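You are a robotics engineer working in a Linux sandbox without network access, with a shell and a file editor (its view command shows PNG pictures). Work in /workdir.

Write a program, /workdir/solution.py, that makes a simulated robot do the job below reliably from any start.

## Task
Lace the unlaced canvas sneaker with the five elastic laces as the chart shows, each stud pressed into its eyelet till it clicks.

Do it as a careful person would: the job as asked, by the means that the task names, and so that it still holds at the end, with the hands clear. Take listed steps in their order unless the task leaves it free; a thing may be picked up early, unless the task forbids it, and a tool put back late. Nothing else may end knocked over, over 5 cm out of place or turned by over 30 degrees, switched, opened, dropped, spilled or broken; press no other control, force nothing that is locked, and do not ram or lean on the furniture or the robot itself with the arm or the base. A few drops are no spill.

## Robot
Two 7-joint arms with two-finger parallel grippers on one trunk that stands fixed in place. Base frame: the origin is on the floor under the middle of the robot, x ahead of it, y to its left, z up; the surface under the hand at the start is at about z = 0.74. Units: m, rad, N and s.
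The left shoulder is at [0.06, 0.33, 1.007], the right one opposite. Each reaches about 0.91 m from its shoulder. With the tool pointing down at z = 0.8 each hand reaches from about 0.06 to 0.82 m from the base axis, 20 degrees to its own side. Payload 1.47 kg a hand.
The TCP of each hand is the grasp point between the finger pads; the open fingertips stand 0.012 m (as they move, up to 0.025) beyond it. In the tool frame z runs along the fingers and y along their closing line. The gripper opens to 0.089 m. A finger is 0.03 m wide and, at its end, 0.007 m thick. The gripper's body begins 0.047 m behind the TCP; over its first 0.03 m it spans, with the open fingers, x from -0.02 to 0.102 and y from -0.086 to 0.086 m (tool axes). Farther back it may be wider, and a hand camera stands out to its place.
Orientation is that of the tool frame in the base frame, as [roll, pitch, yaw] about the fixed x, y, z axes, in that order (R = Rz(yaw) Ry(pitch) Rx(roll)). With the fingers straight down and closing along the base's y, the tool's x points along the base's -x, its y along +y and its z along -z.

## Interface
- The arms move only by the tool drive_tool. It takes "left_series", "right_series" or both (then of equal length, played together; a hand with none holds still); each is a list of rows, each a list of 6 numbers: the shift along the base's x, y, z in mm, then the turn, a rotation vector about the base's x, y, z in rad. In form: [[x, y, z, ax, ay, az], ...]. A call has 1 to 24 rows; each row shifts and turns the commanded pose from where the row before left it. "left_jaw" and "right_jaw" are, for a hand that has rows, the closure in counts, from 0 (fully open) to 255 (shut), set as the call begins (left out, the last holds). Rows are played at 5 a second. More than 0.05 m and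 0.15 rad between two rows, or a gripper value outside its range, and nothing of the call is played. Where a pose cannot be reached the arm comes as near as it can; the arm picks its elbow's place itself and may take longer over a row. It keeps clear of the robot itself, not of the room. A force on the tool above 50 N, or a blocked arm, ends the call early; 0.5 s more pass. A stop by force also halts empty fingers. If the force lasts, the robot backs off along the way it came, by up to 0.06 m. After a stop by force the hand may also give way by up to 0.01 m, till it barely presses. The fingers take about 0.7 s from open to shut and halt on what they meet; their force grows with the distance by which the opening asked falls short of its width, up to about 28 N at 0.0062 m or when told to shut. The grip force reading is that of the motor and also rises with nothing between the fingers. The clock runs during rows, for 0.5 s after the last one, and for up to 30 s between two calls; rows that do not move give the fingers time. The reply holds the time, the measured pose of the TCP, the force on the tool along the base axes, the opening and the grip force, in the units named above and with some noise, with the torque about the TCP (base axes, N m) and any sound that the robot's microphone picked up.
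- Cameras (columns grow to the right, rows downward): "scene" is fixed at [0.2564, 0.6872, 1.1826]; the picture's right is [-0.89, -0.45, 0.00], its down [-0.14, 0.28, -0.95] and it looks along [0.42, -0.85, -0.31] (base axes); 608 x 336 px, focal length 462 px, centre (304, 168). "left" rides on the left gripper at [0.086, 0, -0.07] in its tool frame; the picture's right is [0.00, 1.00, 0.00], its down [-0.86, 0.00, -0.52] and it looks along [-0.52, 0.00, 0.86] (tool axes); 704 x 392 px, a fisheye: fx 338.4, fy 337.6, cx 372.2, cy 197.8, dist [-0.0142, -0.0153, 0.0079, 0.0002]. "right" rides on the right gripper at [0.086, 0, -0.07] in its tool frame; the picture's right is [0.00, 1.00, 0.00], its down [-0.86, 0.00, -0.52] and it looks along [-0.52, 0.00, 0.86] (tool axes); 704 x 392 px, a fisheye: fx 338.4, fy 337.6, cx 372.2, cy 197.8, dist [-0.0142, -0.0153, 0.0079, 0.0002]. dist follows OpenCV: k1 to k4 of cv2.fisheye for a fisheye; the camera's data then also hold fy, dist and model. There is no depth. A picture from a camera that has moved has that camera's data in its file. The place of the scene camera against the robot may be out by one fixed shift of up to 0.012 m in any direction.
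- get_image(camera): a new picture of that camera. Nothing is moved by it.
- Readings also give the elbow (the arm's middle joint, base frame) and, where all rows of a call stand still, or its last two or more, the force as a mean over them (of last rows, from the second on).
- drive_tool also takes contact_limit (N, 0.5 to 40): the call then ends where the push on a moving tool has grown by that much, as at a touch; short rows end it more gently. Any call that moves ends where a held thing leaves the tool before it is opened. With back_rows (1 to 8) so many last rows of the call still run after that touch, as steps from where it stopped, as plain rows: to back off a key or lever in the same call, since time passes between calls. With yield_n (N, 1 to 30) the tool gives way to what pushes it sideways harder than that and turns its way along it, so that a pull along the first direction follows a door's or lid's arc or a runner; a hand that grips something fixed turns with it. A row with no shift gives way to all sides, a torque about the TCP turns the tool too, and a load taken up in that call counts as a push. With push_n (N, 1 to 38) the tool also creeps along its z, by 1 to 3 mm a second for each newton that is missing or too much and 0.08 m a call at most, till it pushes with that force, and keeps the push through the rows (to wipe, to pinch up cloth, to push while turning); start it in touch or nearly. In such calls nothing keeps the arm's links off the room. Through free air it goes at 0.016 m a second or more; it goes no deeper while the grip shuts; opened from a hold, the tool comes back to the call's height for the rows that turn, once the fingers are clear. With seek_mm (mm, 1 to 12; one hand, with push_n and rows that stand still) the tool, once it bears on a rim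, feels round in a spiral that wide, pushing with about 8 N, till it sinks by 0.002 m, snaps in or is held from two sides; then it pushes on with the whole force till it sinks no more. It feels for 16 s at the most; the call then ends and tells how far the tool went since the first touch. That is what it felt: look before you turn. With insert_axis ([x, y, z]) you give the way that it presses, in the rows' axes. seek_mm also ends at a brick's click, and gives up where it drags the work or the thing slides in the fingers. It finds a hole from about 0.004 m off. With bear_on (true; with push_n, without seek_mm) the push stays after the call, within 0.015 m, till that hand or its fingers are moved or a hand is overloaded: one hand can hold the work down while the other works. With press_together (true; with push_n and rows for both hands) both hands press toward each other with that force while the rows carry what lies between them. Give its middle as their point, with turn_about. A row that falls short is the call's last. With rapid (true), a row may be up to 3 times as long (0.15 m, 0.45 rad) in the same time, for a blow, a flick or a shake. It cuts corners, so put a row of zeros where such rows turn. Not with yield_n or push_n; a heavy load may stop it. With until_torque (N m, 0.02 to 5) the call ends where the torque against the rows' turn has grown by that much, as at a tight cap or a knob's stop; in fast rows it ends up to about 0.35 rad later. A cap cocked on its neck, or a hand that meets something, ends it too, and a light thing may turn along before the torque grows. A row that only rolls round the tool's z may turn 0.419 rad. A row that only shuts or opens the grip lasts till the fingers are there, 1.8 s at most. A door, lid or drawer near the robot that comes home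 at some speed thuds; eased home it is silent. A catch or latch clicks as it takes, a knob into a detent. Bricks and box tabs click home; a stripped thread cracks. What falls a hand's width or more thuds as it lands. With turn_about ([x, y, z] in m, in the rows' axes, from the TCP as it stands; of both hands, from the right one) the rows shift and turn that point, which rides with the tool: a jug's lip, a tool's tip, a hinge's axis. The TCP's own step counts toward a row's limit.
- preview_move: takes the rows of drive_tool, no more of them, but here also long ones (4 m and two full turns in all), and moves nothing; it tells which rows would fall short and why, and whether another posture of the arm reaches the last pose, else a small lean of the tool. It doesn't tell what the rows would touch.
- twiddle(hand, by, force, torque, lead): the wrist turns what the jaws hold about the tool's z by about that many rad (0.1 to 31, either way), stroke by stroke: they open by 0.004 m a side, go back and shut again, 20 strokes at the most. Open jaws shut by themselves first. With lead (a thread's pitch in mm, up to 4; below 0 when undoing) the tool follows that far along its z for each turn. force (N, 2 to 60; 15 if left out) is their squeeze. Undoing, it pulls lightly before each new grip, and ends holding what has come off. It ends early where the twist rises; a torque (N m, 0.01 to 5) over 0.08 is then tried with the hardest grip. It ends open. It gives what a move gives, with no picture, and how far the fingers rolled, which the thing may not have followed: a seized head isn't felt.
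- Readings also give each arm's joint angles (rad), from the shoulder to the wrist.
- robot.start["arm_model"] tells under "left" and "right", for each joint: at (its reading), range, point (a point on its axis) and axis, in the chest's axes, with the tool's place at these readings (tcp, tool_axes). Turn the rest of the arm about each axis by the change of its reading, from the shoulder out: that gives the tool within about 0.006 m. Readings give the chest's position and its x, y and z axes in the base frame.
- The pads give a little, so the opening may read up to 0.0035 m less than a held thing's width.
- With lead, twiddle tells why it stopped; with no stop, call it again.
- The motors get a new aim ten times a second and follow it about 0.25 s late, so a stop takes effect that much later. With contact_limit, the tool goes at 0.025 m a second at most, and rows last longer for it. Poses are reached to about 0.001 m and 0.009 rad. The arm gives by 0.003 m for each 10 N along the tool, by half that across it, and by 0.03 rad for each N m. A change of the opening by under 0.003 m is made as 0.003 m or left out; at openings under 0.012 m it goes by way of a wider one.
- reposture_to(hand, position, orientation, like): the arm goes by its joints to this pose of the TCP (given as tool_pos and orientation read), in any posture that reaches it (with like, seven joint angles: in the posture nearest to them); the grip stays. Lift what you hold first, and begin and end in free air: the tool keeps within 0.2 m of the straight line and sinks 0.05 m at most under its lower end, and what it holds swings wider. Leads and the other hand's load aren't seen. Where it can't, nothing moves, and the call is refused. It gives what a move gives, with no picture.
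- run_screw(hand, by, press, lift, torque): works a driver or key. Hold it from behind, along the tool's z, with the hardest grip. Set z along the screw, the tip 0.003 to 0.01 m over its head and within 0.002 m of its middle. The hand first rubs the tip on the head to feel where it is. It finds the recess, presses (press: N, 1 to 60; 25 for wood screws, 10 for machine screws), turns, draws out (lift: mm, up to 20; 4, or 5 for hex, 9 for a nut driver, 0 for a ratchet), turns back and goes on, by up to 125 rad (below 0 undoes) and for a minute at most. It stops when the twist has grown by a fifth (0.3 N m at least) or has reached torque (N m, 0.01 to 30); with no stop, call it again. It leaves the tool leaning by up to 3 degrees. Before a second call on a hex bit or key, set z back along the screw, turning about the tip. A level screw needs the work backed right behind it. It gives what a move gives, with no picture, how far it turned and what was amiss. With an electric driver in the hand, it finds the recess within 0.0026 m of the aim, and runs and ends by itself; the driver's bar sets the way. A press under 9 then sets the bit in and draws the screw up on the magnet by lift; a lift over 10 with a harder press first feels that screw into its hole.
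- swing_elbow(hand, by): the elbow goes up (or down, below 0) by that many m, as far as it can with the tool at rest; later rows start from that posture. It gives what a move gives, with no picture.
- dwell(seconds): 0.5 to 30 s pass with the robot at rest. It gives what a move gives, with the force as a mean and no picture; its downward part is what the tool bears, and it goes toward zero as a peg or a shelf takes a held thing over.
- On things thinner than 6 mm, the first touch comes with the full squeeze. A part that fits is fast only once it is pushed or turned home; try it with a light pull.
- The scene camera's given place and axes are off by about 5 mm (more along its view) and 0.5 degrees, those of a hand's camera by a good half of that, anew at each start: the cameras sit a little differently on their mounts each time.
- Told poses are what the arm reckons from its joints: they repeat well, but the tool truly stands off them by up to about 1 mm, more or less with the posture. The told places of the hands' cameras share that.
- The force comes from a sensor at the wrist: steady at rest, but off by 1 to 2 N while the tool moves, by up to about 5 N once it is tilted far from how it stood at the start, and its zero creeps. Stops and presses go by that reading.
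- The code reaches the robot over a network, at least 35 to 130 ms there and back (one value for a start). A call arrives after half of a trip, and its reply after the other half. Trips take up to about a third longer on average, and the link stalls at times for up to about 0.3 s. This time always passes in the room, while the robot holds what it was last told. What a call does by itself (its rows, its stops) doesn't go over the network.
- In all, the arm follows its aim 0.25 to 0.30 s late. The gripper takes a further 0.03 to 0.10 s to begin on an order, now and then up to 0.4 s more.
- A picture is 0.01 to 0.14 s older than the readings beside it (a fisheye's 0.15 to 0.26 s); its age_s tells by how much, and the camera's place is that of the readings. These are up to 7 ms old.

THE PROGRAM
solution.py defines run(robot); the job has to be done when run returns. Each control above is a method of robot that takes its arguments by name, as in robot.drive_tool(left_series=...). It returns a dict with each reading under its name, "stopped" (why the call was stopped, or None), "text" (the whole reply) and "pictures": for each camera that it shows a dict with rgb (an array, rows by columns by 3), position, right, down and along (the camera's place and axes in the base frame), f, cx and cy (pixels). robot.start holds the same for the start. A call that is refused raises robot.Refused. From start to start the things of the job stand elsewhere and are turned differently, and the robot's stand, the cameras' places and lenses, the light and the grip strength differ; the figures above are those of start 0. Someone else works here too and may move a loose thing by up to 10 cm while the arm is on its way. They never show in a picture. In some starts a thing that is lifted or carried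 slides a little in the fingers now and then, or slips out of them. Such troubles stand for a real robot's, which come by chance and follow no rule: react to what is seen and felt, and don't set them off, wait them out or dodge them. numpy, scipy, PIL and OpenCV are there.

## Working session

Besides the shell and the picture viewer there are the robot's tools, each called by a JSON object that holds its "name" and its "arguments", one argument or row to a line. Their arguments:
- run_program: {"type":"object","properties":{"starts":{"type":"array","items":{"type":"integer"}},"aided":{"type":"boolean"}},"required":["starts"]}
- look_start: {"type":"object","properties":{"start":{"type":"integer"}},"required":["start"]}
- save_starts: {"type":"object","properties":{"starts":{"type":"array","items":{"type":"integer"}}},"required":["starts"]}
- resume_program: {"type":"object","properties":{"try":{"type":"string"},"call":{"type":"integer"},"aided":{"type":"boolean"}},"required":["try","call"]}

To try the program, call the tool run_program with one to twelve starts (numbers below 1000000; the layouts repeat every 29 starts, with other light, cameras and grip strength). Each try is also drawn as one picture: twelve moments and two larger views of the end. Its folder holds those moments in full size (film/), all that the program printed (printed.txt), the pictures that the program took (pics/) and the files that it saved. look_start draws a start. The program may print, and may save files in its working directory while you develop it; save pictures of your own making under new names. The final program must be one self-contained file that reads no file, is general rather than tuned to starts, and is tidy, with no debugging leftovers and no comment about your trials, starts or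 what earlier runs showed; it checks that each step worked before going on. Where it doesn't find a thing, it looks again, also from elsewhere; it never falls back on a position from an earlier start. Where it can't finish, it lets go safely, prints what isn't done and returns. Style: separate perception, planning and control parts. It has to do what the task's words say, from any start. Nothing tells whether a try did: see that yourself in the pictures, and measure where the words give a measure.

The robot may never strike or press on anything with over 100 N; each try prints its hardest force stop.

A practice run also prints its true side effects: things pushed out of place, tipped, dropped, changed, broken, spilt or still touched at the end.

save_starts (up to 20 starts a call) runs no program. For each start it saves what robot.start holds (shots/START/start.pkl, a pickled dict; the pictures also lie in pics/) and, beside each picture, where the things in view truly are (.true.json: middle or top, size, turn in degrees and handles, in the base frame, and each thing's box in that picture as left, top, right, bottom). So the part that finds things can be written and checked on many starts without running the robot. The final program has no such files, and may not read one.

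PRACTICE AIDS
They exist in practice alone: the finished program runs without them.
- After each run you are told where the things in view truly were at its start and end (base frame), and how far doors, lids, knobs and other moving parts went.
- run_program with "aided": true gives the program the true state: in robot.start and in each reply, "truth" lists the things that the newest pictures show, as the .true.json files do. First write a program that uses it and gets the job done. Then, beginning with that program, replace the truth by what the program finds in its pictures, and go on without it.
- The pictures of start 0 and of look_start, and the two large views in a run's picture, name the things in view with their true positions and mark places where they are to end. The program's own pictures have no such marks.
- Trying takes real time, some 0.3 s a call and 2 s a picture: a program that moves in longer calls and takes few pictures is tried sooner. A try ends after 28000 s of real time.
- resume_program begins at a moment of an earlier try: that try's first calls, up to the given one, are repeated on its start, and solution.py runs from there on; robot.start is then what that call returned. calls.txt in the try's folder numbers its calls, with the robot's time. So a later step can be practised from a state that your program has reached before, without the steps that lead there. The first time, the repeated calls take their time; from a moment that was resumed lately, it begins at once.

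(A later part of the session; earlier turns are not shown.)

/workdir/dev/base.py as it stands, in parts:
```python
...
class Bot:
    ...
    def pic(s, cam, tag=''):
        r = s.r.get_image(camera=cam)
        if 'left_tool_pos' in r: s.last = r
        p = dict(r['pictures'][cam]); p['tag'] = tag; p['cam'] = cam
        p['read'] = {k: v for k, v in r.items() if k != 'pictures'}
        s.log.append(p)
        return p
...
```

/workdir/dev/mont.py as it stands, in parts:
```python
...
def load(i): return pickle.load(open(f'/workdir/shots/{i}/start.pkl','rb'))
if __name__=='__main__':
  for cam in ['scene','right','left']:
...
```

```bash
cd /workdir; ls runs/003_start0 runs/003_start0/pics; head -c 9000 runs/003_start0/printed.txt | tail -c 5500; cat runs/003_start0/calls.txt | head -20 | cut -c1-300
```

```text
runs/003_start0:
calls.txt
film
film.png
log.pkl
pics
printed.txt
solution.py

runs/003_start0/pics:
000_left.json
000_left.png
000_right.json
000_right.png
000_scene.json
000_scene.png
002_right.json
002_right.png
004_right.json
004_right.png
006_right.json
006_right.png
009_right.json
009_right.png
011_right.json
011_right.png
013_right.json
013_right.png
016_right.json
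016_right.png
018_right.json
018_right.png
020_right.json
020_right.png
024_right.json
024_right.png
026_right.json
026_right.png
029_right.json
029_right.png
031_right.json
031_right.png
033_right.json
033_right.png
037_right.json
037_right.png
039_right.json
039_right.png
042_right.json
042_right.png
044_right.json
044_right.png
046_right.json
046_right.png
049_left.json
049_left.png
2, 0.093, 0.757], 'size': [0.012, 0.012, 0.017], 'yaw': -80.0, 'tilt': 0, 'foot_top_z': [0.748, 0.766]}, {'name': 'lace stud', 'centre': [0.681, 0.042, 0.757], 'size': [0.012, 0.012, 0.017], 'yaw': -80.0, 'tilt': 0, 'foot_top_z': [0.748, 0.766]}, {'name': 'elastic lace', 'centre': [0.719, 0.075, 0.758], 'corners': [[0.72, 0.055, 0.758], [0.716, 0.092, 0.758], [0.705, 0.099, 0.759], [0.714, 0.048, 0.759]], 'top_z': 0.759}, {'name': 'lace stud', 'centre': [0.705, 0.099, 0.757], 'size': [0.012, 0.012, 0.017], 'yaw': -80.0, 'tilt': 0, 'foot_top_z': [0.748, 0.766]}, {'name': 'lace stud', 'centre': [0.714, 0.048, 0.757], 'size': [0.012, 0.012, 0.017], 'yaw': -80.0, 'tilt': 0, 'foot_top_z': [0.748, 0.766]}, {'name': 'unlaced canvas sneaker', 'centre': [0.707, -0.128, 0.781], 'size': [0.104, 0.282, 0.082], 'yaw': -106.0, 'tilt': 0, 'foot_top_z': [0.74, 0.822]}]
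 t 2.4 [0.7003, -0.1251, 0.9195] [-3.14, 0.0, 2.864] F [0.2, -0.3, 0.2] T [0.03, 0.01, 0.0] gap 0.0887 0.1 None {}
time_s: 2.4
left_tool_pos: [0.3932, 0.2444, 1.0746]
left_orientation: [-3.141, 0.0, 3.141]
left_wrist_force: [0.1, 0.0, 0.1]
left_torque: [0.0, 0.0, -0.01]
left_finger_gap: 0.0887
left_grasp_force: 0.1
left_joint angles: [0.616, -0.48, -0.281, 2.168, -0.129, 1.438, -2.759]
left_elbow: [-0.0058, 0.3941, 1.2901]
right_tool_pos: [0.7003, -0.1251, 0.9195]
right_orientation: [-3.14, 0.0, 2.864]
right_wrist_force: [0.2, -0.3, 0.2]
right_torque: [0.03, 0.01, 0.0]
right_finger_gap: 0.0887
right_grasp_force: 0.1
right_joint angles: [0.677, 0.904, -0.723, 1.004, 0.555, 1.407, -2.787]
right_elbow: [0.2799, -0.1979, 1.1569]
right joints allow a turn about the tool's z of: [5.934, -0.349]
chest position: [0.0001, -0.0001, 1.0071]
chest axes: [[1.0, 0.0, 0.0], [0.0, 1.0, 0.0], [0.0, 0.0, 1.0]]
dict_keys(['stopped', 'text', 'time_s', 'left_tool_pos', 'left_orientation', 'left_wrist_force', 'left_torque', 'left_finger_gap', 'left_grasp_force', 'left_joint angles', 'left_elbow', 'right_tool_pos', 'right_orientation', 'right_wrist_force', 'right_torque', 'right_finger_gap', 'right_grasp_force', 'right_joint angles', 'right_elbow', "right joints allow a turn about the tool's z of", 'chest position', 'chest axes', 'truth', 'pictures'])
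time_s: 2.4
left_tool_pos: [0.3932, 0.2444, 1.0746]
left_orientation: [-3.141, 0.0, 3.141]
left_wrist_force: [0.1, 0.0, 0.1]
left_torque: [0.0, 0.0, -0.01]
left_finger_gap: 0.0887
left_grasp_force: 0.1
left_joint angles: [0.616, -0.48, -0.281, 2.168, -0.129, 1.438, -2.759]
left_elbow: [-0.0058, 0.3941, 1.2901]
right_tool_pos: [0.7003, -0.1251, 0.9195]
right_orientation: [-3.14, 0.0, 2.864]
right_wrist_force: [0.2, -0.3, 0.2]
right_torque: [0.03, 0.01, 0.0]
right_finger_gap: 0.0887
right_grasp_force: 0.1
right_joint angles: [0.677, 0.904, -0.723, 1.004, 0.555, 1.407, -2.787]
right_elbow: [0.2799, -0.1979, 1.1569]
right joints allow a turn about the tool's z of: [5.934, -0.349]
chest position: [0.0001, -0.0001, 1.0071]
chest axes: [[1.0, 0.0, 0.0], [0.0, 1.0, 0.0], [0.0, 0.0, 1.0]]
 t 3.7 [0.7474, -0.1389, 0.8805] [3.141, 0.002, 2.864] F [0.0, 0.1, 0.2] T [-0.02, -0.01, -0.01] gap 0.0887 0.1 None {}
 t 4.8 [0.7519, -0.1425, 0.8618] [3.142, 0.002, 2.855] F [-0.1, -0.2, -0.1] T [0.02, -0.02, 0.0] gap 0.0887 0.0 None {}
 t 5.7 [0.752, -0.1425, 0.8621] [3.14, 0.002, 2.855] F [0.0, -0.3, -0.2] T [0.04, -0.01, 0.0] gap 0.0887 0.0 None {}
 t 8.7 [0.742, -0.1382, 0.861] [-3.142, 0.0, -2.641] F [0.1, 0.0, -0.3] T [-0.01, 0.0, 0.0] gap 0.0887 0.1 None {}
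 t 9.6 [0.74, -0.1366, 0.8596] [-3.142, 0.0, -2.63] F [-0.3, -0.2, 0.1] T [0.02, -0.05, 0.0] gap 0.0887 0.1 None {}
 t 13.1 [0.7403, -0.1353, 0.8608] [-3.14, 0.007, 2.1] F [0.1, -0.2, -0.1] T [0.03, 0.01, 0.0] gap 0.0887 0.1 None {}
 t 15.9 [0.7599, -0.3306, 0.8691] [3.138, 0.0, 3.14] F [-0.1, 0.1, -0.3] T [-0.01, -0.02, 0.0] gap 0.0887 0.0 None {}
 t 17.2 [0.759, -0.3294, 0.8694] [-3.136, 0.002, -2.864] F [0.1, -0.1, 0.0] T [0.01, 0.01, 0.0] gap 0.0887 0.1 None {}
 t 19.7 [0.5995, -0.1997, 0.9203] [3.14, 0.0, 3.141] F [0.4, -0.4, 0.1] T [0.07, 0.05, 0.0] gap 0.0887 0.1 None {}
 t 22.3 [0.6001, 0.0498, 0.92] [3.136, -0.002, -2.971] F [-0.2, 0.1, -0.3] T [-0.03, -0.04, 0.0] gap 0.0887 0.1 None {}
 t 24.0 [0.6611, 0.0592, 0.8299] [-3.14, 0.002, -2.97] F [0.0, -0.4, -0.1] T [0.06, 0.0, 0.0] gap 0.0887 0.0 None {}
 t 25.3 [0.6298, 0.0555, 0.7946] [3.141, -0.001, -2.965] F [0.0, -0.2, -0.3] T [0.04, -0.01, 0.0] gap 0.0887 0.1 None {}
 t 27.0 [0.5998, 0.055, 0.8005] [3.14, 0.437, -2.969] F [0.1, 0.1, 0.1] T [-0.01, 0.01, -0.01] gap 0.0887 0.0 None {}
 t 29.5 [0.6181, 0.0557, 0.7974] [-3.047, 0.169, -2.007] F [0.0, 0.0, 0.2] T [-0.01, -0.01, -0.01] gap 0.0887 0.0 None {}
 t 32.4 [0.4997, -0.0512, 0.8505] [3.137, 0.003, 3.14] F [-0.3, 0.0, -0.1] T [-0.01, -0.06, 0.0] gap 0.0887 0.1 None {}
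128 t 34.2 [0.5001, -0.0506, 0.8507] [3.138, 0.0, 3.14] F [-0.1, -0.2, -0.5] T [0.02, -0.02, 0.0] gap 0.0445 0.1 None {}
180 t 35.9 [0.5001, -0.0506, 0.8507] [3.138, 0.0, 3.14] F [0.0, -0.1, -0.3] T [0.01, -0.01, 0.0] gap 0.0265 0.1 None {}
200 t 37.6 [0.5001, -0.0506, 0.8507] [3.138, 0.0, 3.14] F [0.1, -0.1, -0.3] T [0.0, 0.01, 0.0] gap 0.0192 0.1 None {}
220 t 39.4 [0.5001, -0.0506, 0.8507] [3.138, 0.0, 3.14] F [0.1, -0.2, -0.3] T [0.02, 0.01, 0.0] gap 0.0125 0.1 None {}
255 t 41.0 [0.5001, -0.0506, 0.8507] [3.138, 0.0, 3.14] F [0.0, -0.2, -0.2] T [0.03, -0.01, 0.0] gap 0.0 20.0 None {}
 t 44.9 [0.4673, 0.1559, 0.9102] [-3.004, 0.503, 2.103] F [0.1, -0.1, -0.1] T [-0.01, -0.01, 0.0] gap 0.0887 0.1 None {}
1 2.4 s drive_tool
2 2.5 s get_image
3 3.7 s drive_tool
4 3.8 s get_image
5 4.8 s drive_tool
6 4.9 s get_image
7 5.7 s drive_tool
8 5.8 s get_image
9 8.7 s drive_tool
10 8.8 s get_image
11 9.6 s drive_tool
12 9.7 s get_image
13 13.1 s drive_tool
14 13.2 s get_image
15 15.9 s drive_tool
16 16.0 s get_image
17 17.2 s drive_tool
18 17.3 s get_image
19 19.7 s drive_tool
20 22.3 s drive_tool
```

```bash
cd /workdir; cat > dev/sheet.py <<'E'
import sys,pickle,cv2,numpy as np
def sheet(logf, idx, out='/workdir/dev/z.png', cols=2, scale=1.4, crop=None):
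    L=pickle.load(open(logf,'rb')) if isinstance(logf,str) else logf
    ims=[]
    for i in idx:
        if i>=len(L): break
        im=L[i]['rgb'][:,:,::-1]
        if im.shape[1]!=704: im=cv2.resize(im,(704,392))
        if crop: im=im[crop[1]:crop[3],crop[0]:crop[2]]
        im=cv2.resize(im,None,fx=scale,fy=scale,interpolation=cv2.INTER_CUBIC)
        cv2.putText(im,f"{i} {L[i].get('tag','')}",(5,22),0,0.7,(0,255,255),2)
        ims.append(im)
    while len(ims)%cols: ims.append(np.zeros_like(ims[0]))
    cv2.imwrite(out,np.vstack([np.hstack(ims[k:k+cols]) for k in range(0,len(ims),cols)]))
if __name__=='__main__':
    a=sys.argv
    idx=eval(a[2]); kw=eval('dict('+(a[3] if len(a)>3 else '')+')')
    sheet(a[1],idx,**kw)
E
python3 dev/sheet.py runs/003_start0/log.pkl "[0,2,4,6,7,8]"; python3 dev/sheet.py runs/003_start0/log.pkl "[9,10,11,12,13,17]" "out='dev/z2.png'"
```

```text
(no output)
```

View /workdir/dev/z.png

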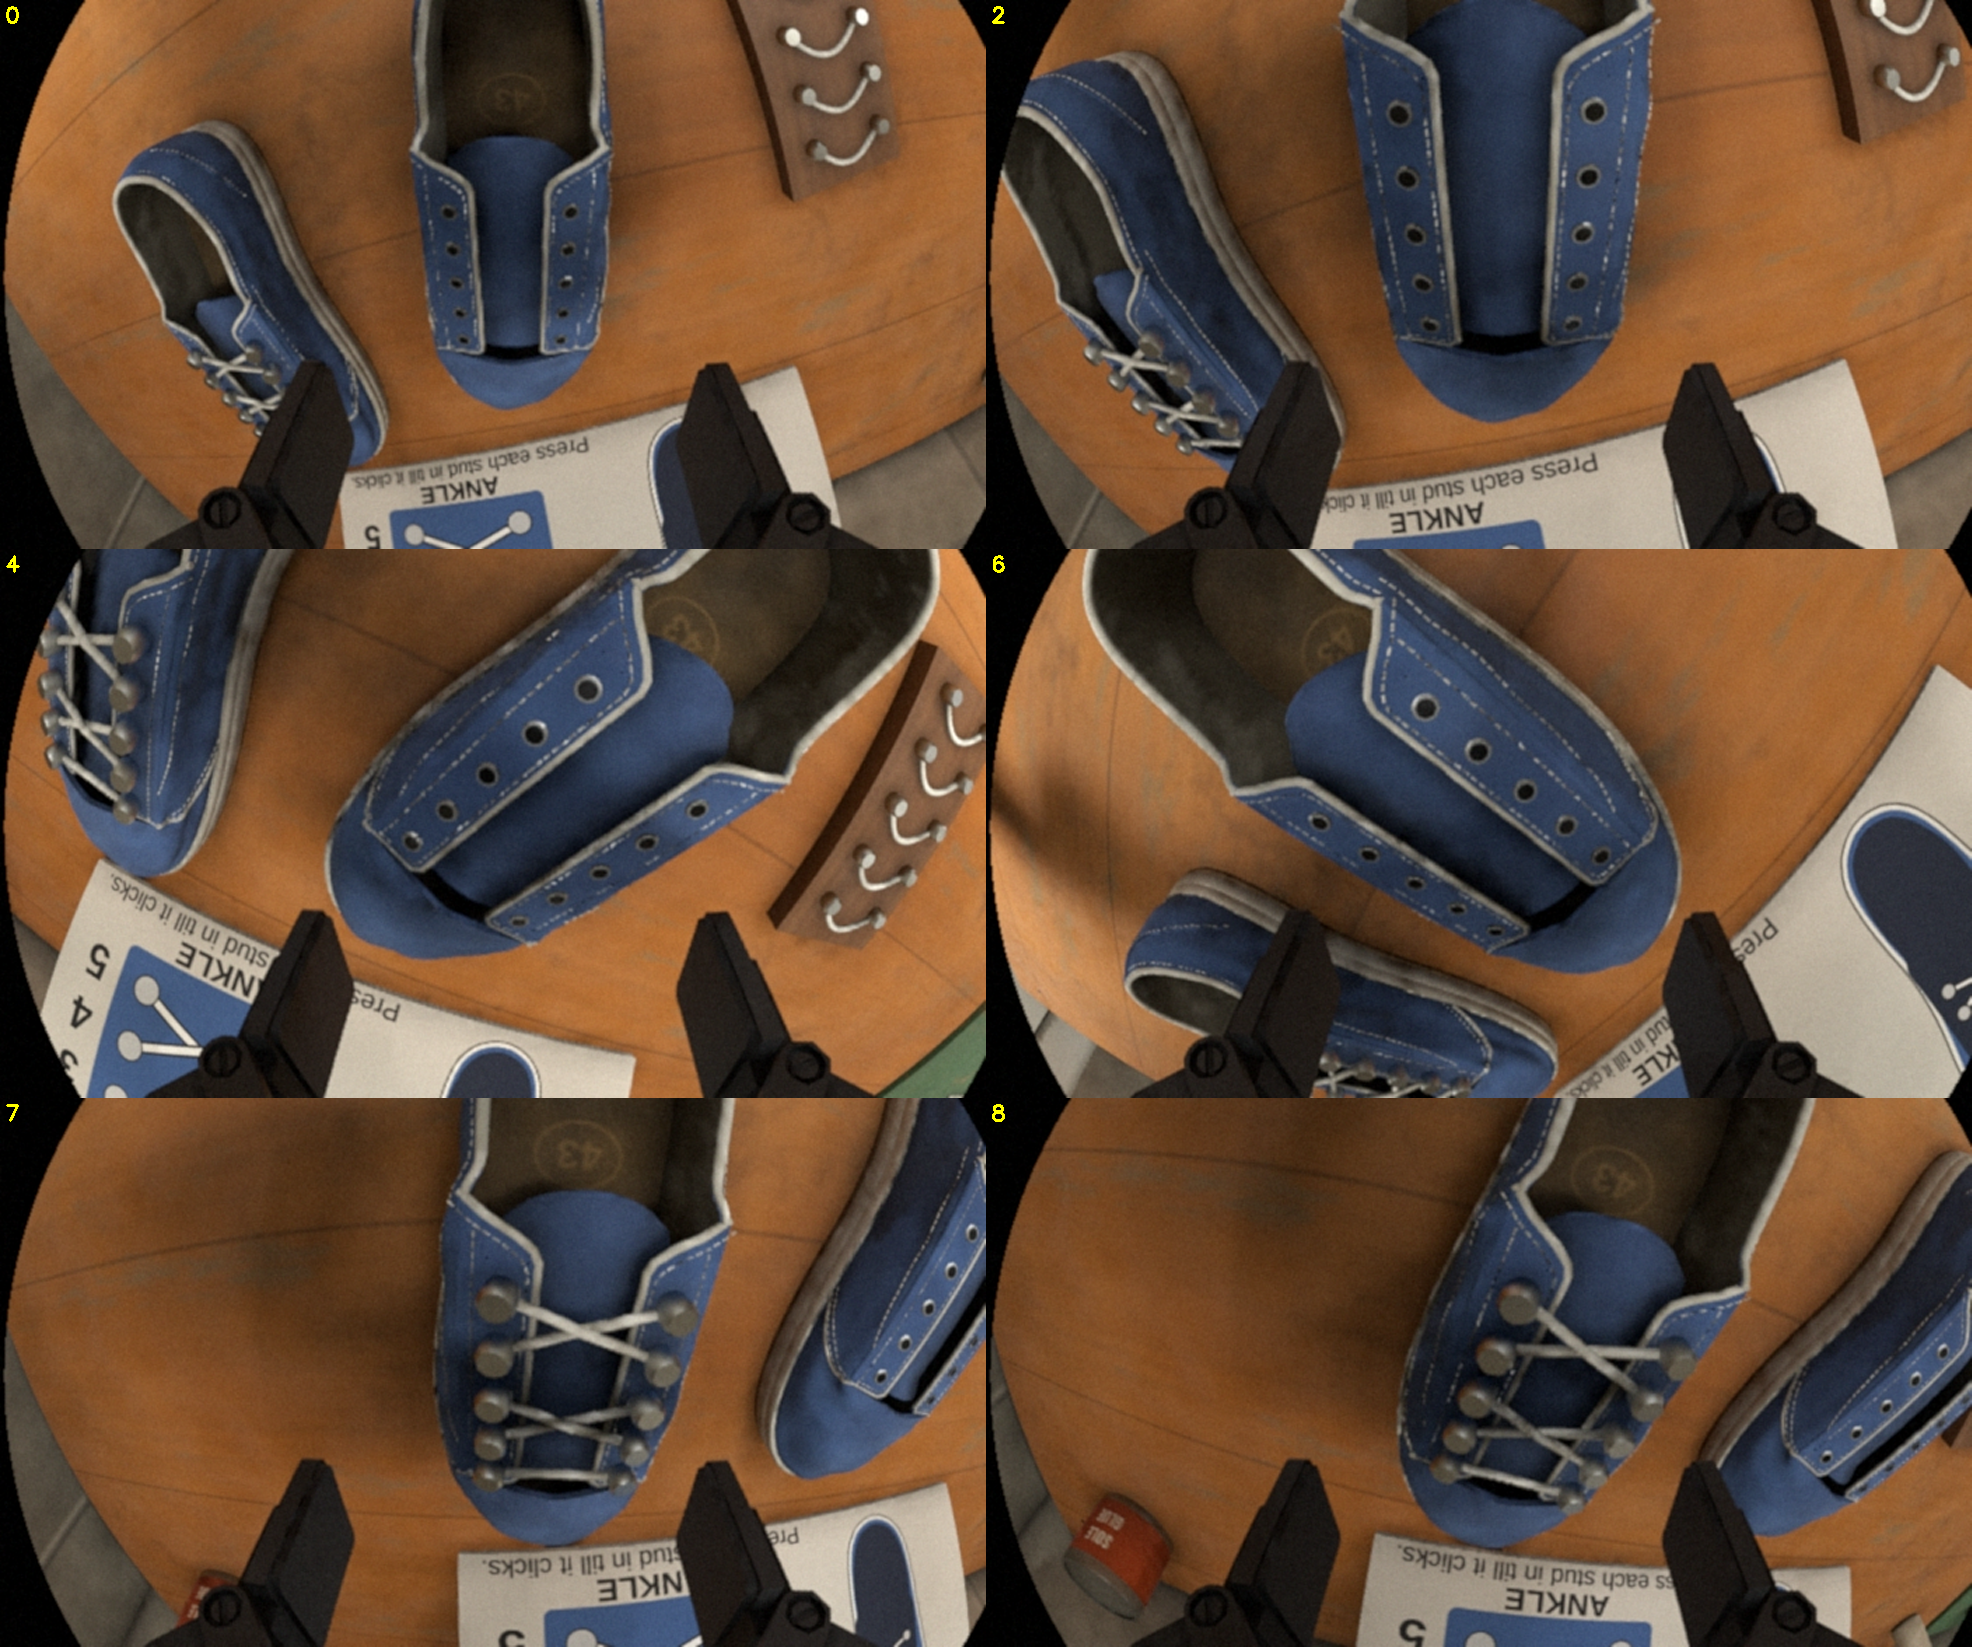

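View /workdir/dev/z2.png

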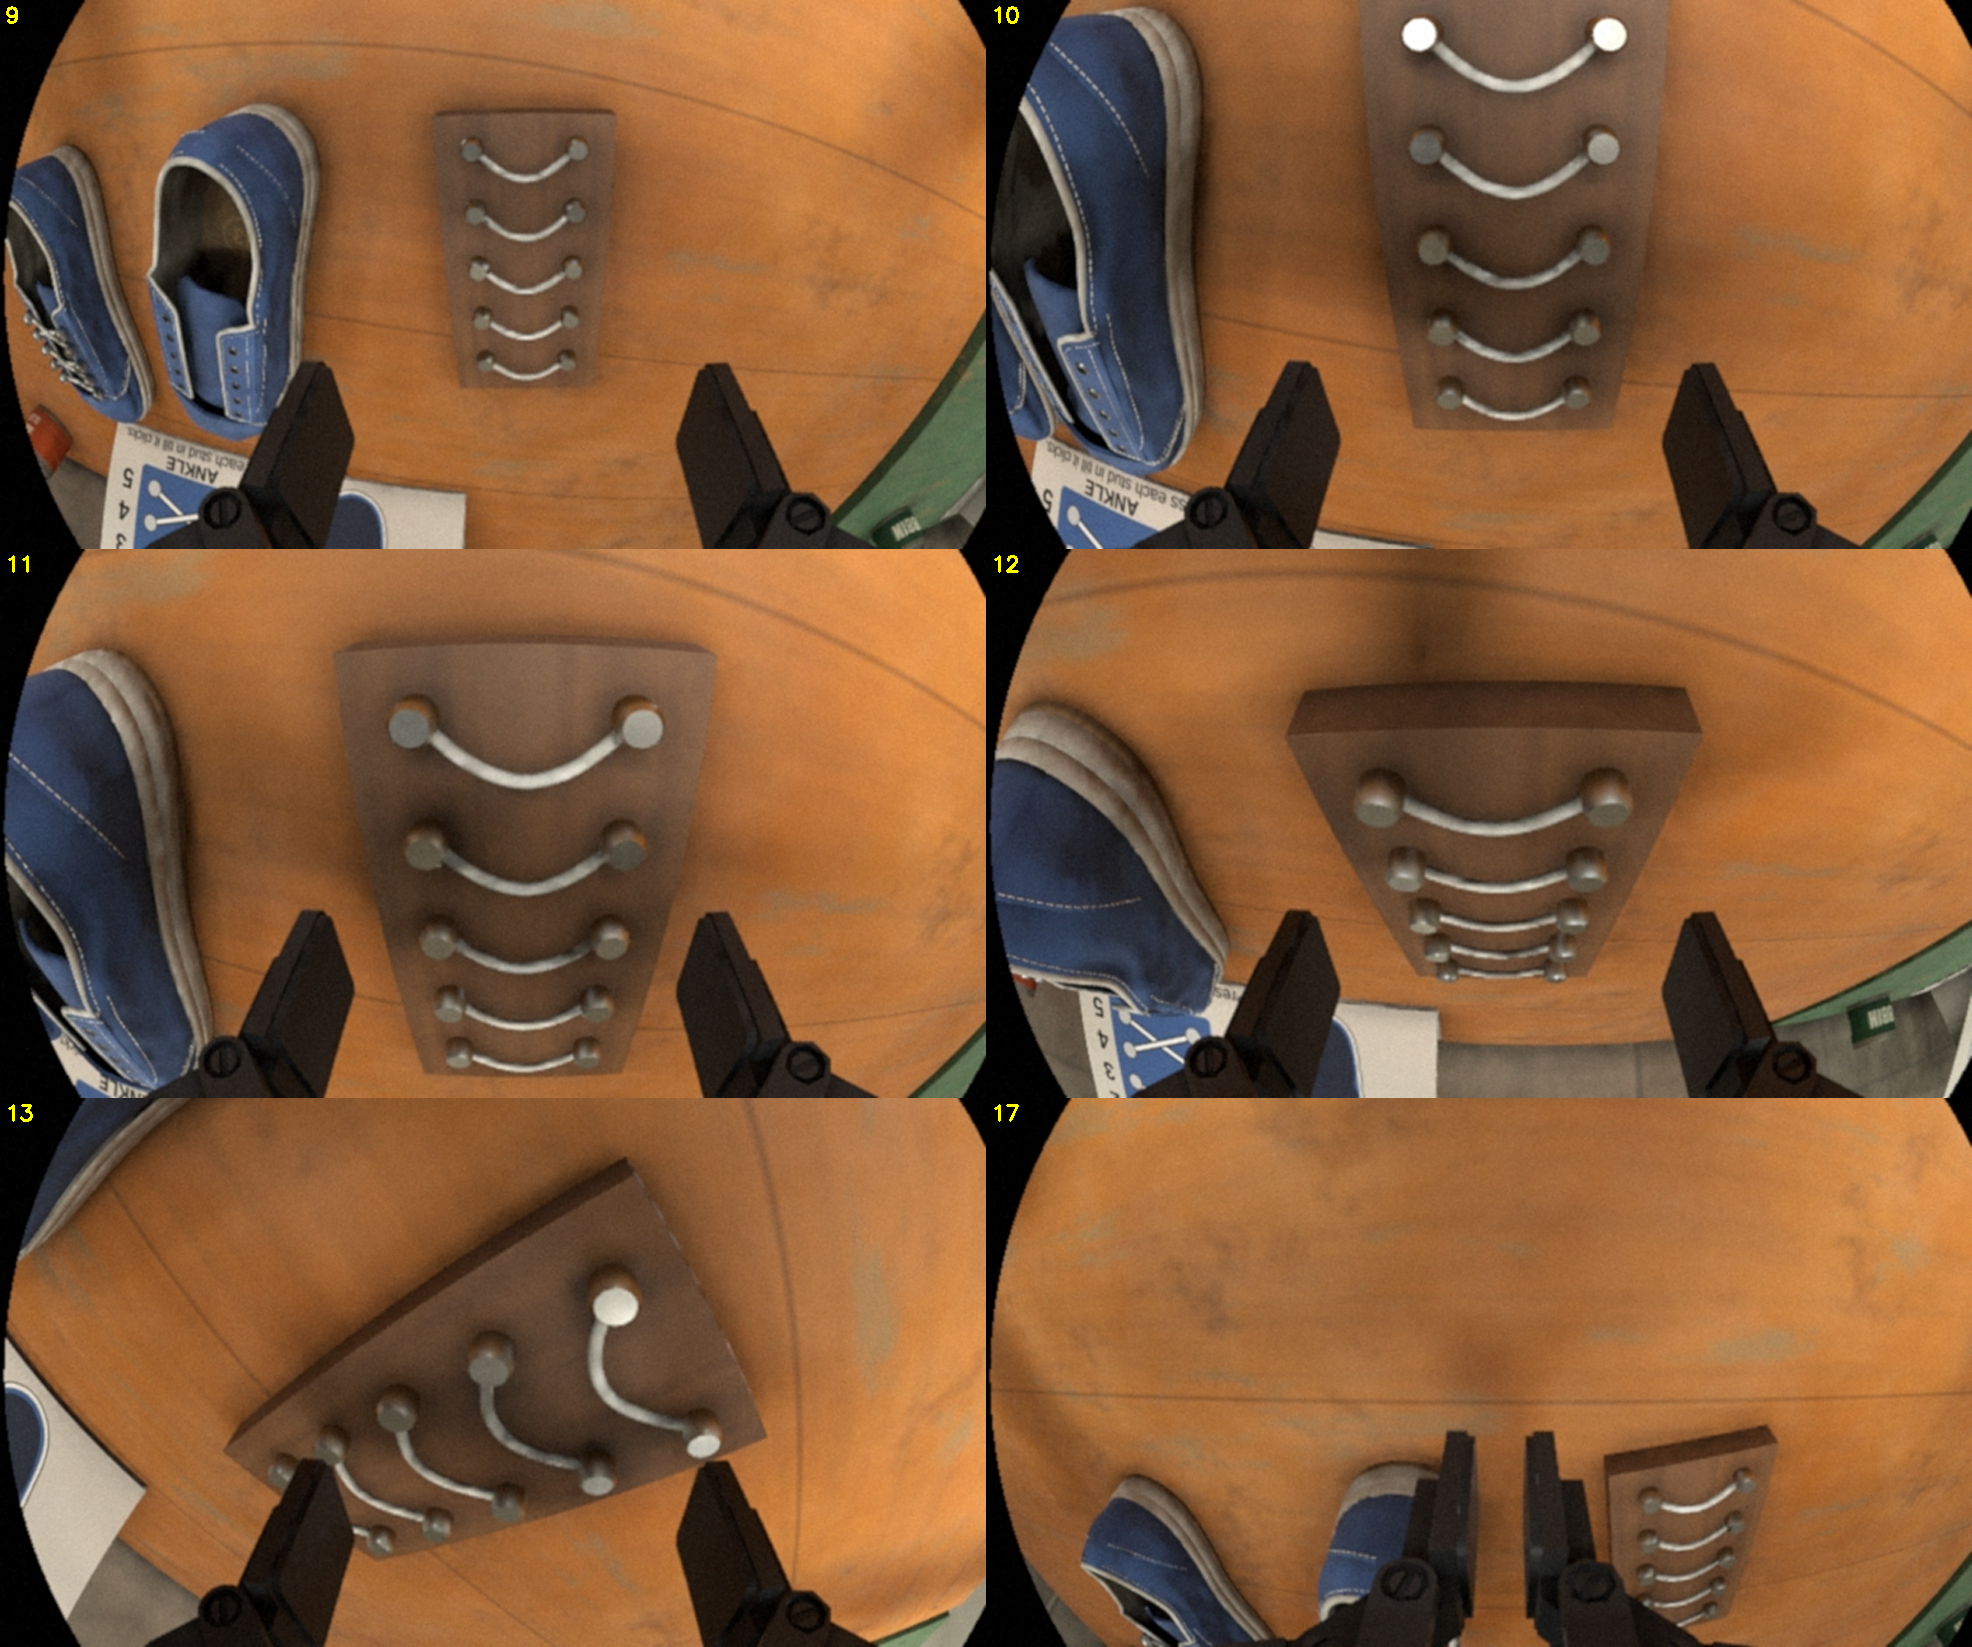

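```bash
cd /workdir; cat > dev/geo.py <<'E'
import numpy as np, cv2, pickle
from scipy.spatial.transform import Rotation as Rot
from scipy.optimize import least_squares
def camR(p): 
    R=np.array([p['right'],p['down'],p['along']]).T
    u,s,vt=np.linalg.svd(R); return u@vt
def projc(p,Q):
    Q=np.atleast_2d(Q)
    if 'dist' not in p: return np.c_[p['cx']+p['f']*Q[:,0]/Q[:,2],p['cy']+p['f']*Q[:,1]/Q[:,2]]
    r=np.hypot(Q[:,0],Q[:,1]); th=np.arctan2(r,Q[:,2]); k=p['dist']
    td=th*(1+k[0]*th**2+k[1]*th**4+k[2]*th**6+k[3]*th**8)/np.maximum(r,1e-12)
    return np.c_[p['cx']+p['f']*Q[:,0]*td,p['cy']+p['fy']*Q[:,1]*td]
def proj(p,P,cal=np.zeros(6)):
    R=camR(p); Q=(np.atleast_2d(P)-p['position'])@R
    Q=(Q-cal[:3])@Rot.from_rotvec(cal[3:6]).as_matrix()
    return projc(p,Q)
def rayc(p,uv):
    uv=np.atleast_2d(uv); x=(uv[:,0]-p['cx'])/p['f']; y=(uv[:,1]-p['cy'])/p.get('fy',p['f'])
    if 'dist' not in p:
        d=np.c_[x,y,np.ones(len(x))]; return d/np.linalg.norm(d,axis=1)[:,None]
    td=np.hypot(x,y); th=td.copy(); k=p['dist']
    for _ in range(8): th=td/(1+k[0]*th**2+k[1]*th**4+k[2]*th**6+k[3]*th**8)
    s=np.sin(th)/np.maximum(td,1e-12)
    return np.c_[x*s,y*s,np.cos(th)]
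def ray(p,uv,cal=np.zeros(6)):
    R=camR(p); return p['position']+R@cal[:3], rayc(p,uv)@(R@Rot.from_rotvec(cal[3:6]).as_matrix()).T
def tool(p,h=None):
    h=h or p['cam']; r=p['read']
    return np.array(r[h+'_tool_pos']),Rot.from_euler('xyz',r[h+'_orientation']).as_matrix()
E
cat > dev/tri.py <<'E'
from geo import *
L=pickle.load(open('/workdir/runs/003_start0/log.pkl','rb'))
for p in L[:8]:
    t,R=tool(p); print((R.T@(p['position']-t)*1000).round(2), np.degrees(Rot.from_matrix(R.T@camR(p)).as_euler('xyz')).round(3))
# picture coords in sheet
obs={0:((0,0),[(464,340),(460,313),(457,283),(452,249),(448,212),(561,340),(564,313),(567,283),(569,248),(571,212)]),
2:((986,0),[(1430,325),(1423,283),(1415,234),(1408,177),(1399,113),(1573,323),(1579,283),(1584,233),(1589,176),(1594,111)]),
4:((0,549),[(413,842),(446,811),(487,775),(534,734),(588,689),(519,920),(557,899),(600,873),(647,843),(698,810)]),
6:((986,549),[(1495,931),(1458,909),(1416,884),(1369,855),(1319,822),(1601,856),(1566,826),(1526,791),(1478,751),(1425,707)])}
def refine(p,uv,r):
    g=p['rgb'][:,:,2].astype(np.float32)
    for _ in range(3):
        S=8; n=int(r*2.2*S)
        w=cv2.warpAffine(g,np.array([[1/S,0,uv[0]-n/S],[0,1/S,uv[1]-n/S]]),(2*n+1,2*n+1),flags=cv2.INTER_CUBIC|cv2.WARP_INVERSE_MAP)
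        c=w[n-4:n+5,n-4:n+5].mean(); th=c+0.45*(np.median(w)-c)
        _,lab=cv2.connectedComponents((w<th).astype(np.uint8)); ys,xs=np.nonzero(lab==lab[n,n])
        uv=np.array([uv[0]+(xs.mean()-n)/S,uv[1]+(ys.mean()-n)/S])
    return uv,np.sqrt(np.linalg.eigvalsh(np.cov(xs,ys)))*2/S
O={}
for i,(o,pts) in obs.items():
    r=[refine(L[i],(np.array(q)-o)/1.4,6) for q in pts]
    O[i]=np.array([a for a,b in r]); print(i,np.array([b for a,b in r]).round(1).tolist())
P0=np.tile([0.73,-0.135,0.81],(10,1))
def res(x):
    P=x[6:].reshape(-1,3)
    return np.concatenate([(proj(L[i],P,x[:6])-O[i]).ravel() for i in O]+[x[:3]/0.003*0.3,x[3:6]/0.005*0.3])
s=least_squares(res,np.r_[np.zeros(6),P0.ravel()],x_scale=1e-3)
print(s.x[:6],np.std(s.fun)); P=s.x[6:].reshape(-1,3); print(P.round(4))
a=np.radians(-16); Rz=np.array([[np.cos(a),-np.sin(a),0],[np.sin(a),np.cos(a),0],[0,0,1]])
print((((P-[0.707,-0.128,0.74])@Rz)*1000).round(1))
print(s.fun[:-6].reshape(4,10,2).mean(1))
im=L[4]['rgb'][50:290,230:560,::-1]; im2=L[7]['rgb'][90:330,270:600,::-1]
cv2.imwrite('/workdir/dev/z.png',cv2.resize(np.hstack([im,im2]),None,fx=3,fy=3,interpolation=cv2.INTER_CUBIC))
E
cd dev; python3 tri.py
```

```text
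Traceback (most recent call last):
  File "/workdir/dev/tri.py", line 4, in <module>
    t,R=tool(p); print((R.T@(p['position']-t)*1000).round(2), np.degrees(Rot.from_matrix(R.T@camR(p)).as_euler('xyz')).round(3))
        ~~~~^^^
  File "/workdir/dev/geo.py", line 29, in tool
    return np.array(r[h+'_tool_pos']),Rot.from_euler('xyz',r[h+'_orientation']).as_matrix()
                    ~^^^^^^^^^^^^^^^
KeyError: 'right_tool_pos'
```

View /workdir/dev/z.png

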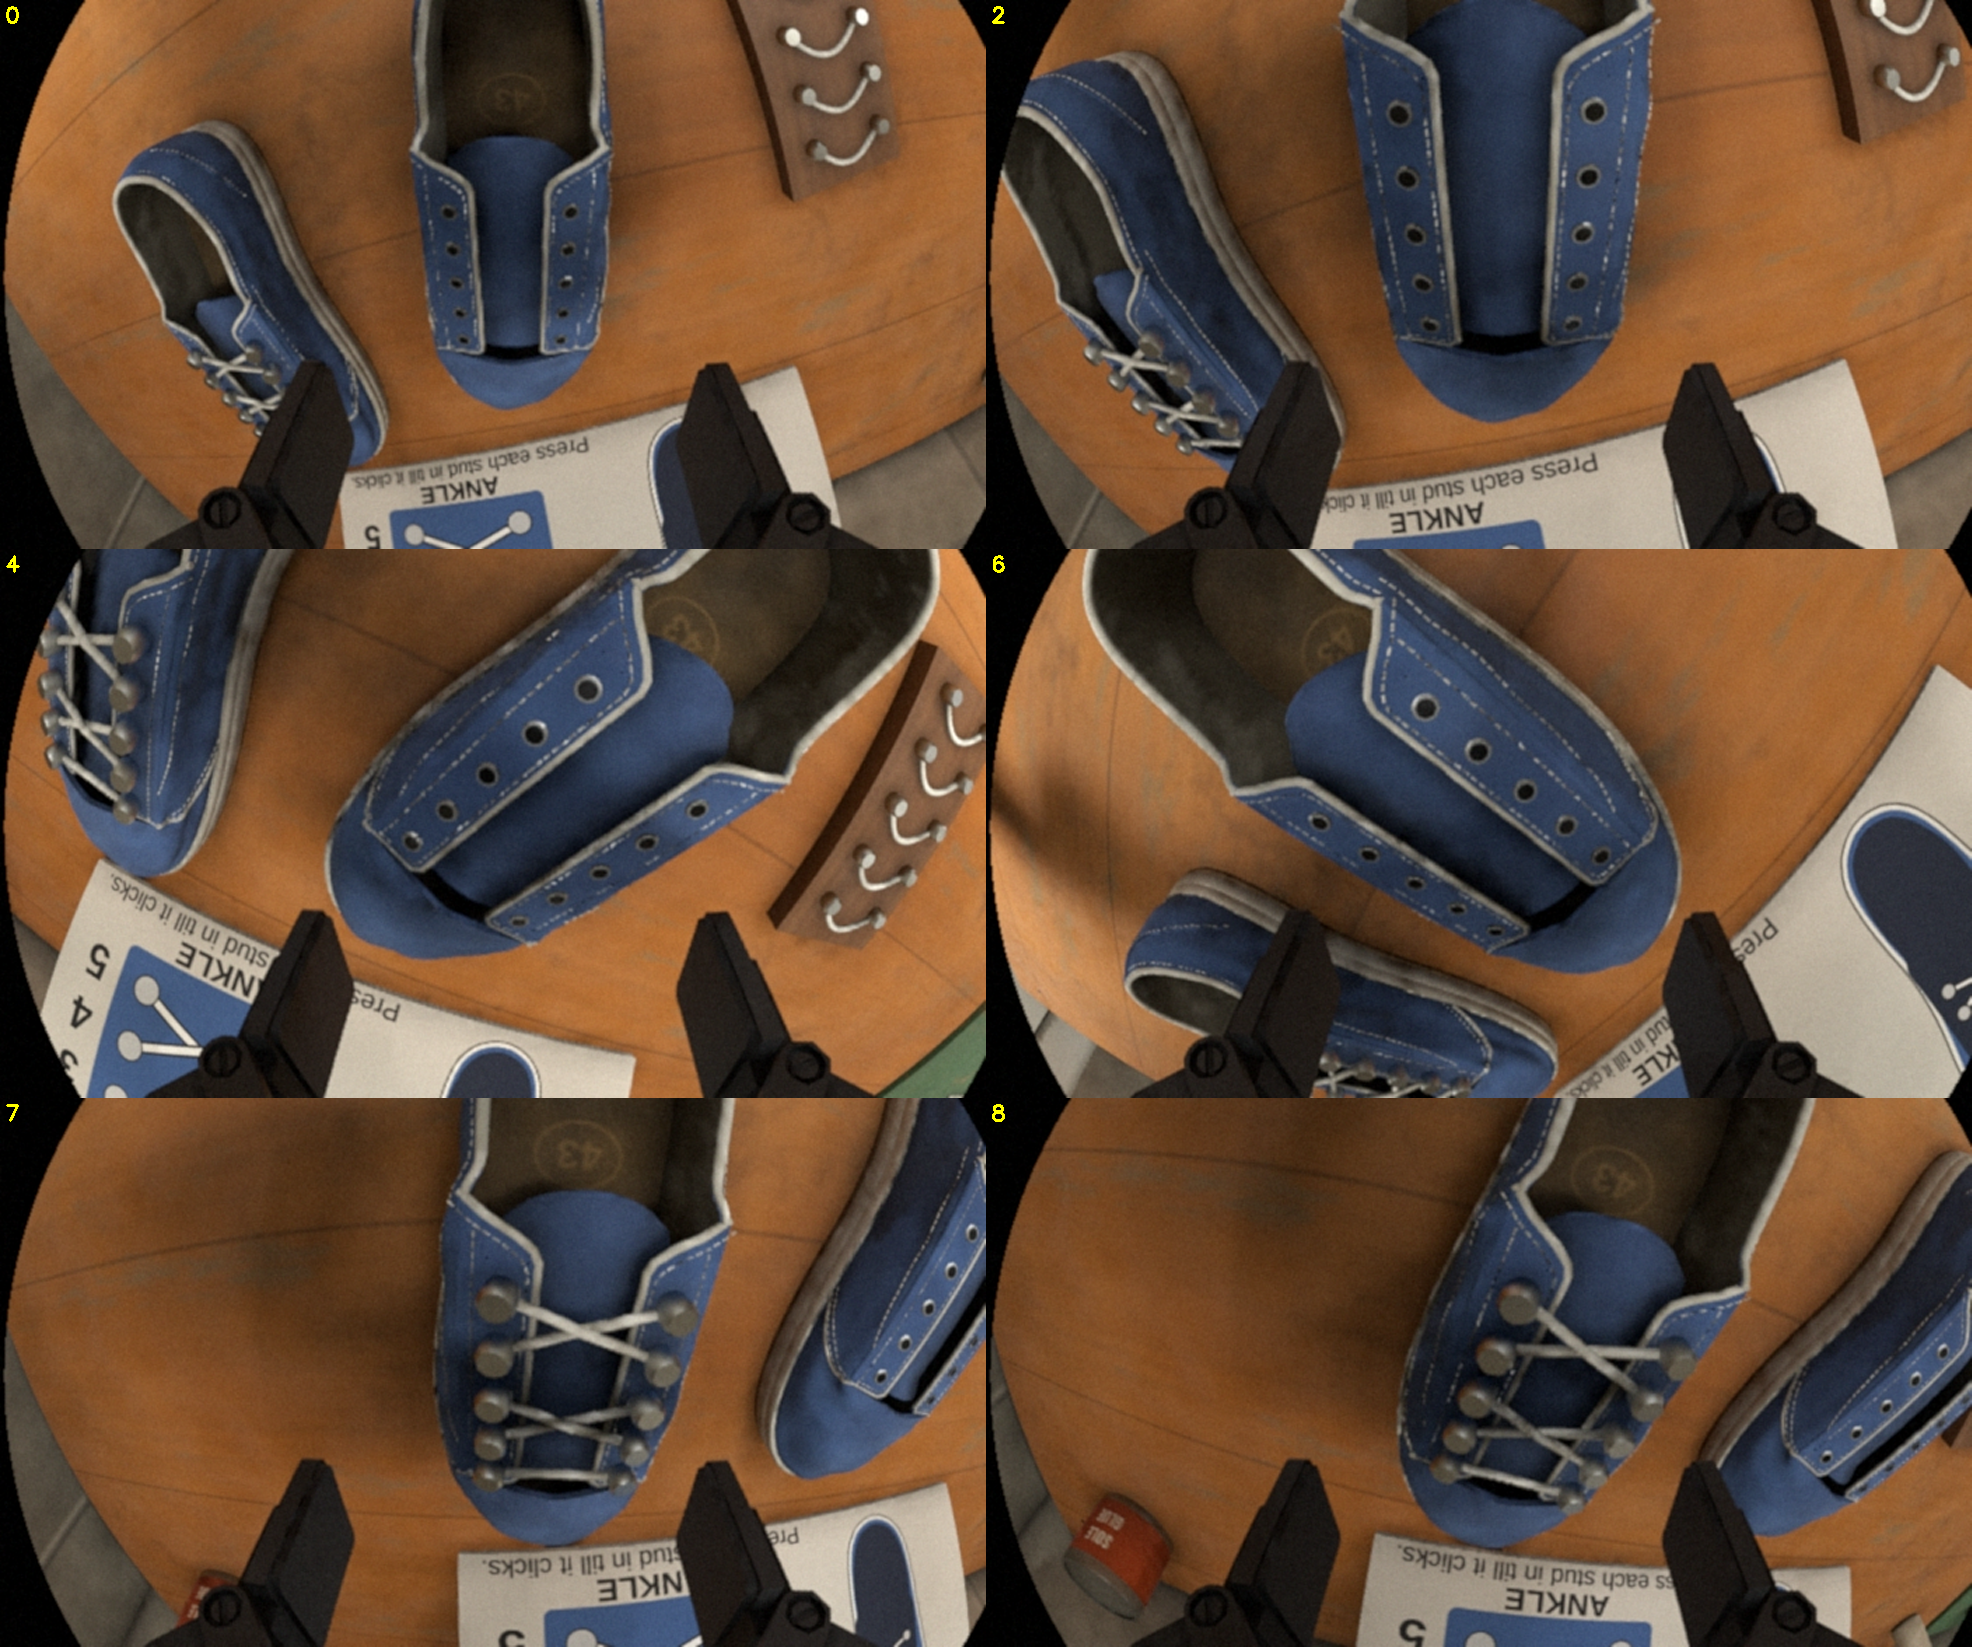

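```bash
cd /workdir/dev; python3 - <<'E'
import pickle
L=pickle.load(open('/workdir/runs/003_start0/log.pkl','rb'))
print({k:(v if k!='truth' else len(v)) for k,v in L[0]['read'].items()})
E
sed -i '3,4d' tri.py; sed -i "s/p\['read'\] = {k: v for k, v in r.items() if k != 'pictures'}/p['read'] = {k: v for k, v in s.last.items() if k != 'pictures'}; p['truth'] = r.get('truth')/" base.py; python3 tri.py
```

```text
{'stopped': None, 'text': 'taken', 'taken': '', 'truth': 16}
0 [[1.8, 3.0], [1.9, 2.9], [1.9, 3.4], [2.5, 3.5], [3.0, 4.0], [2.1, 3.1], [2.2, 3.3], [2.0, 3.4], [2.5, 3.8], [3.3, 4.2]]
2 [[2.7, 4.8], [3.3, 5.2], [4.1, 5.8], [5.0, 6.2], [5.7, 6.6], [2.7, 5.0], [3.6, 5.6], [4.1, 5.7], [5.0, 6.1], [5.9, 6.8]]
4 [[3.5, 5.3], [4.3, 5.5], [4.8, 5.8], [5.7, 6.5], [6.4, 7.0], [2.0, 4.7], [2.7, 5.0], [2.7, 5.1], [3.4, 5.4], [3.8, 5.6]]
6 [[1.7, 4.4], [2.1, 4.3], [2.5, 4.6], [3.0, 5.1], [3.3, 5.3], [3.5, 5.2], [4.3, 5.4], [4.9, 5.8], [5.6, 6.4], [6.4, 6.9]]
[ 0.000308   -0.00474932  0.00320868 -0.01838248  0.01017511  0.03100057] 0.9548930025891808
[[ 0.7541 -0.1701  0.7994]
 [ 0.7361 -0.1646  0.802 ]
 [ 0.7182 -0.1591  0.8044]
 [ 0.7002 -0.1536  0.807 ]
 [ 0.6823 -0.148   0.8095]
 [ 0.7691 -0.123   0.7997]
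 [ 0.7511 -0.1174  0.8023]
 [ 0.733  -0.1118  0.8049]
 [ 0.715  -0.1062  0.8075]
 [ 0.6969 -0.1006  0.8101]]
[[ 56.9 -27.5  59.4]
 [ 38.  -27.2  62. ]
 [ 19.3 -26.8  64.4]
 [  0.5 -26.5  67. ]
 [-18.3 -26.1  69.5]
 [ 58.3  22.   59.7]
 [ 39.4  22.3  62.3]
 [ 20.5  22.7  64.9]
 [  1.6  23.1  67.5]
 [-17.3  23.5  70.1]]
[[ 0.56900465  0.30756265]
 [ 1.45197632  0.4501236 ]
 [-0.89517694 -0.78806626]
 [-1.10794363  0.0512731 ]]
```

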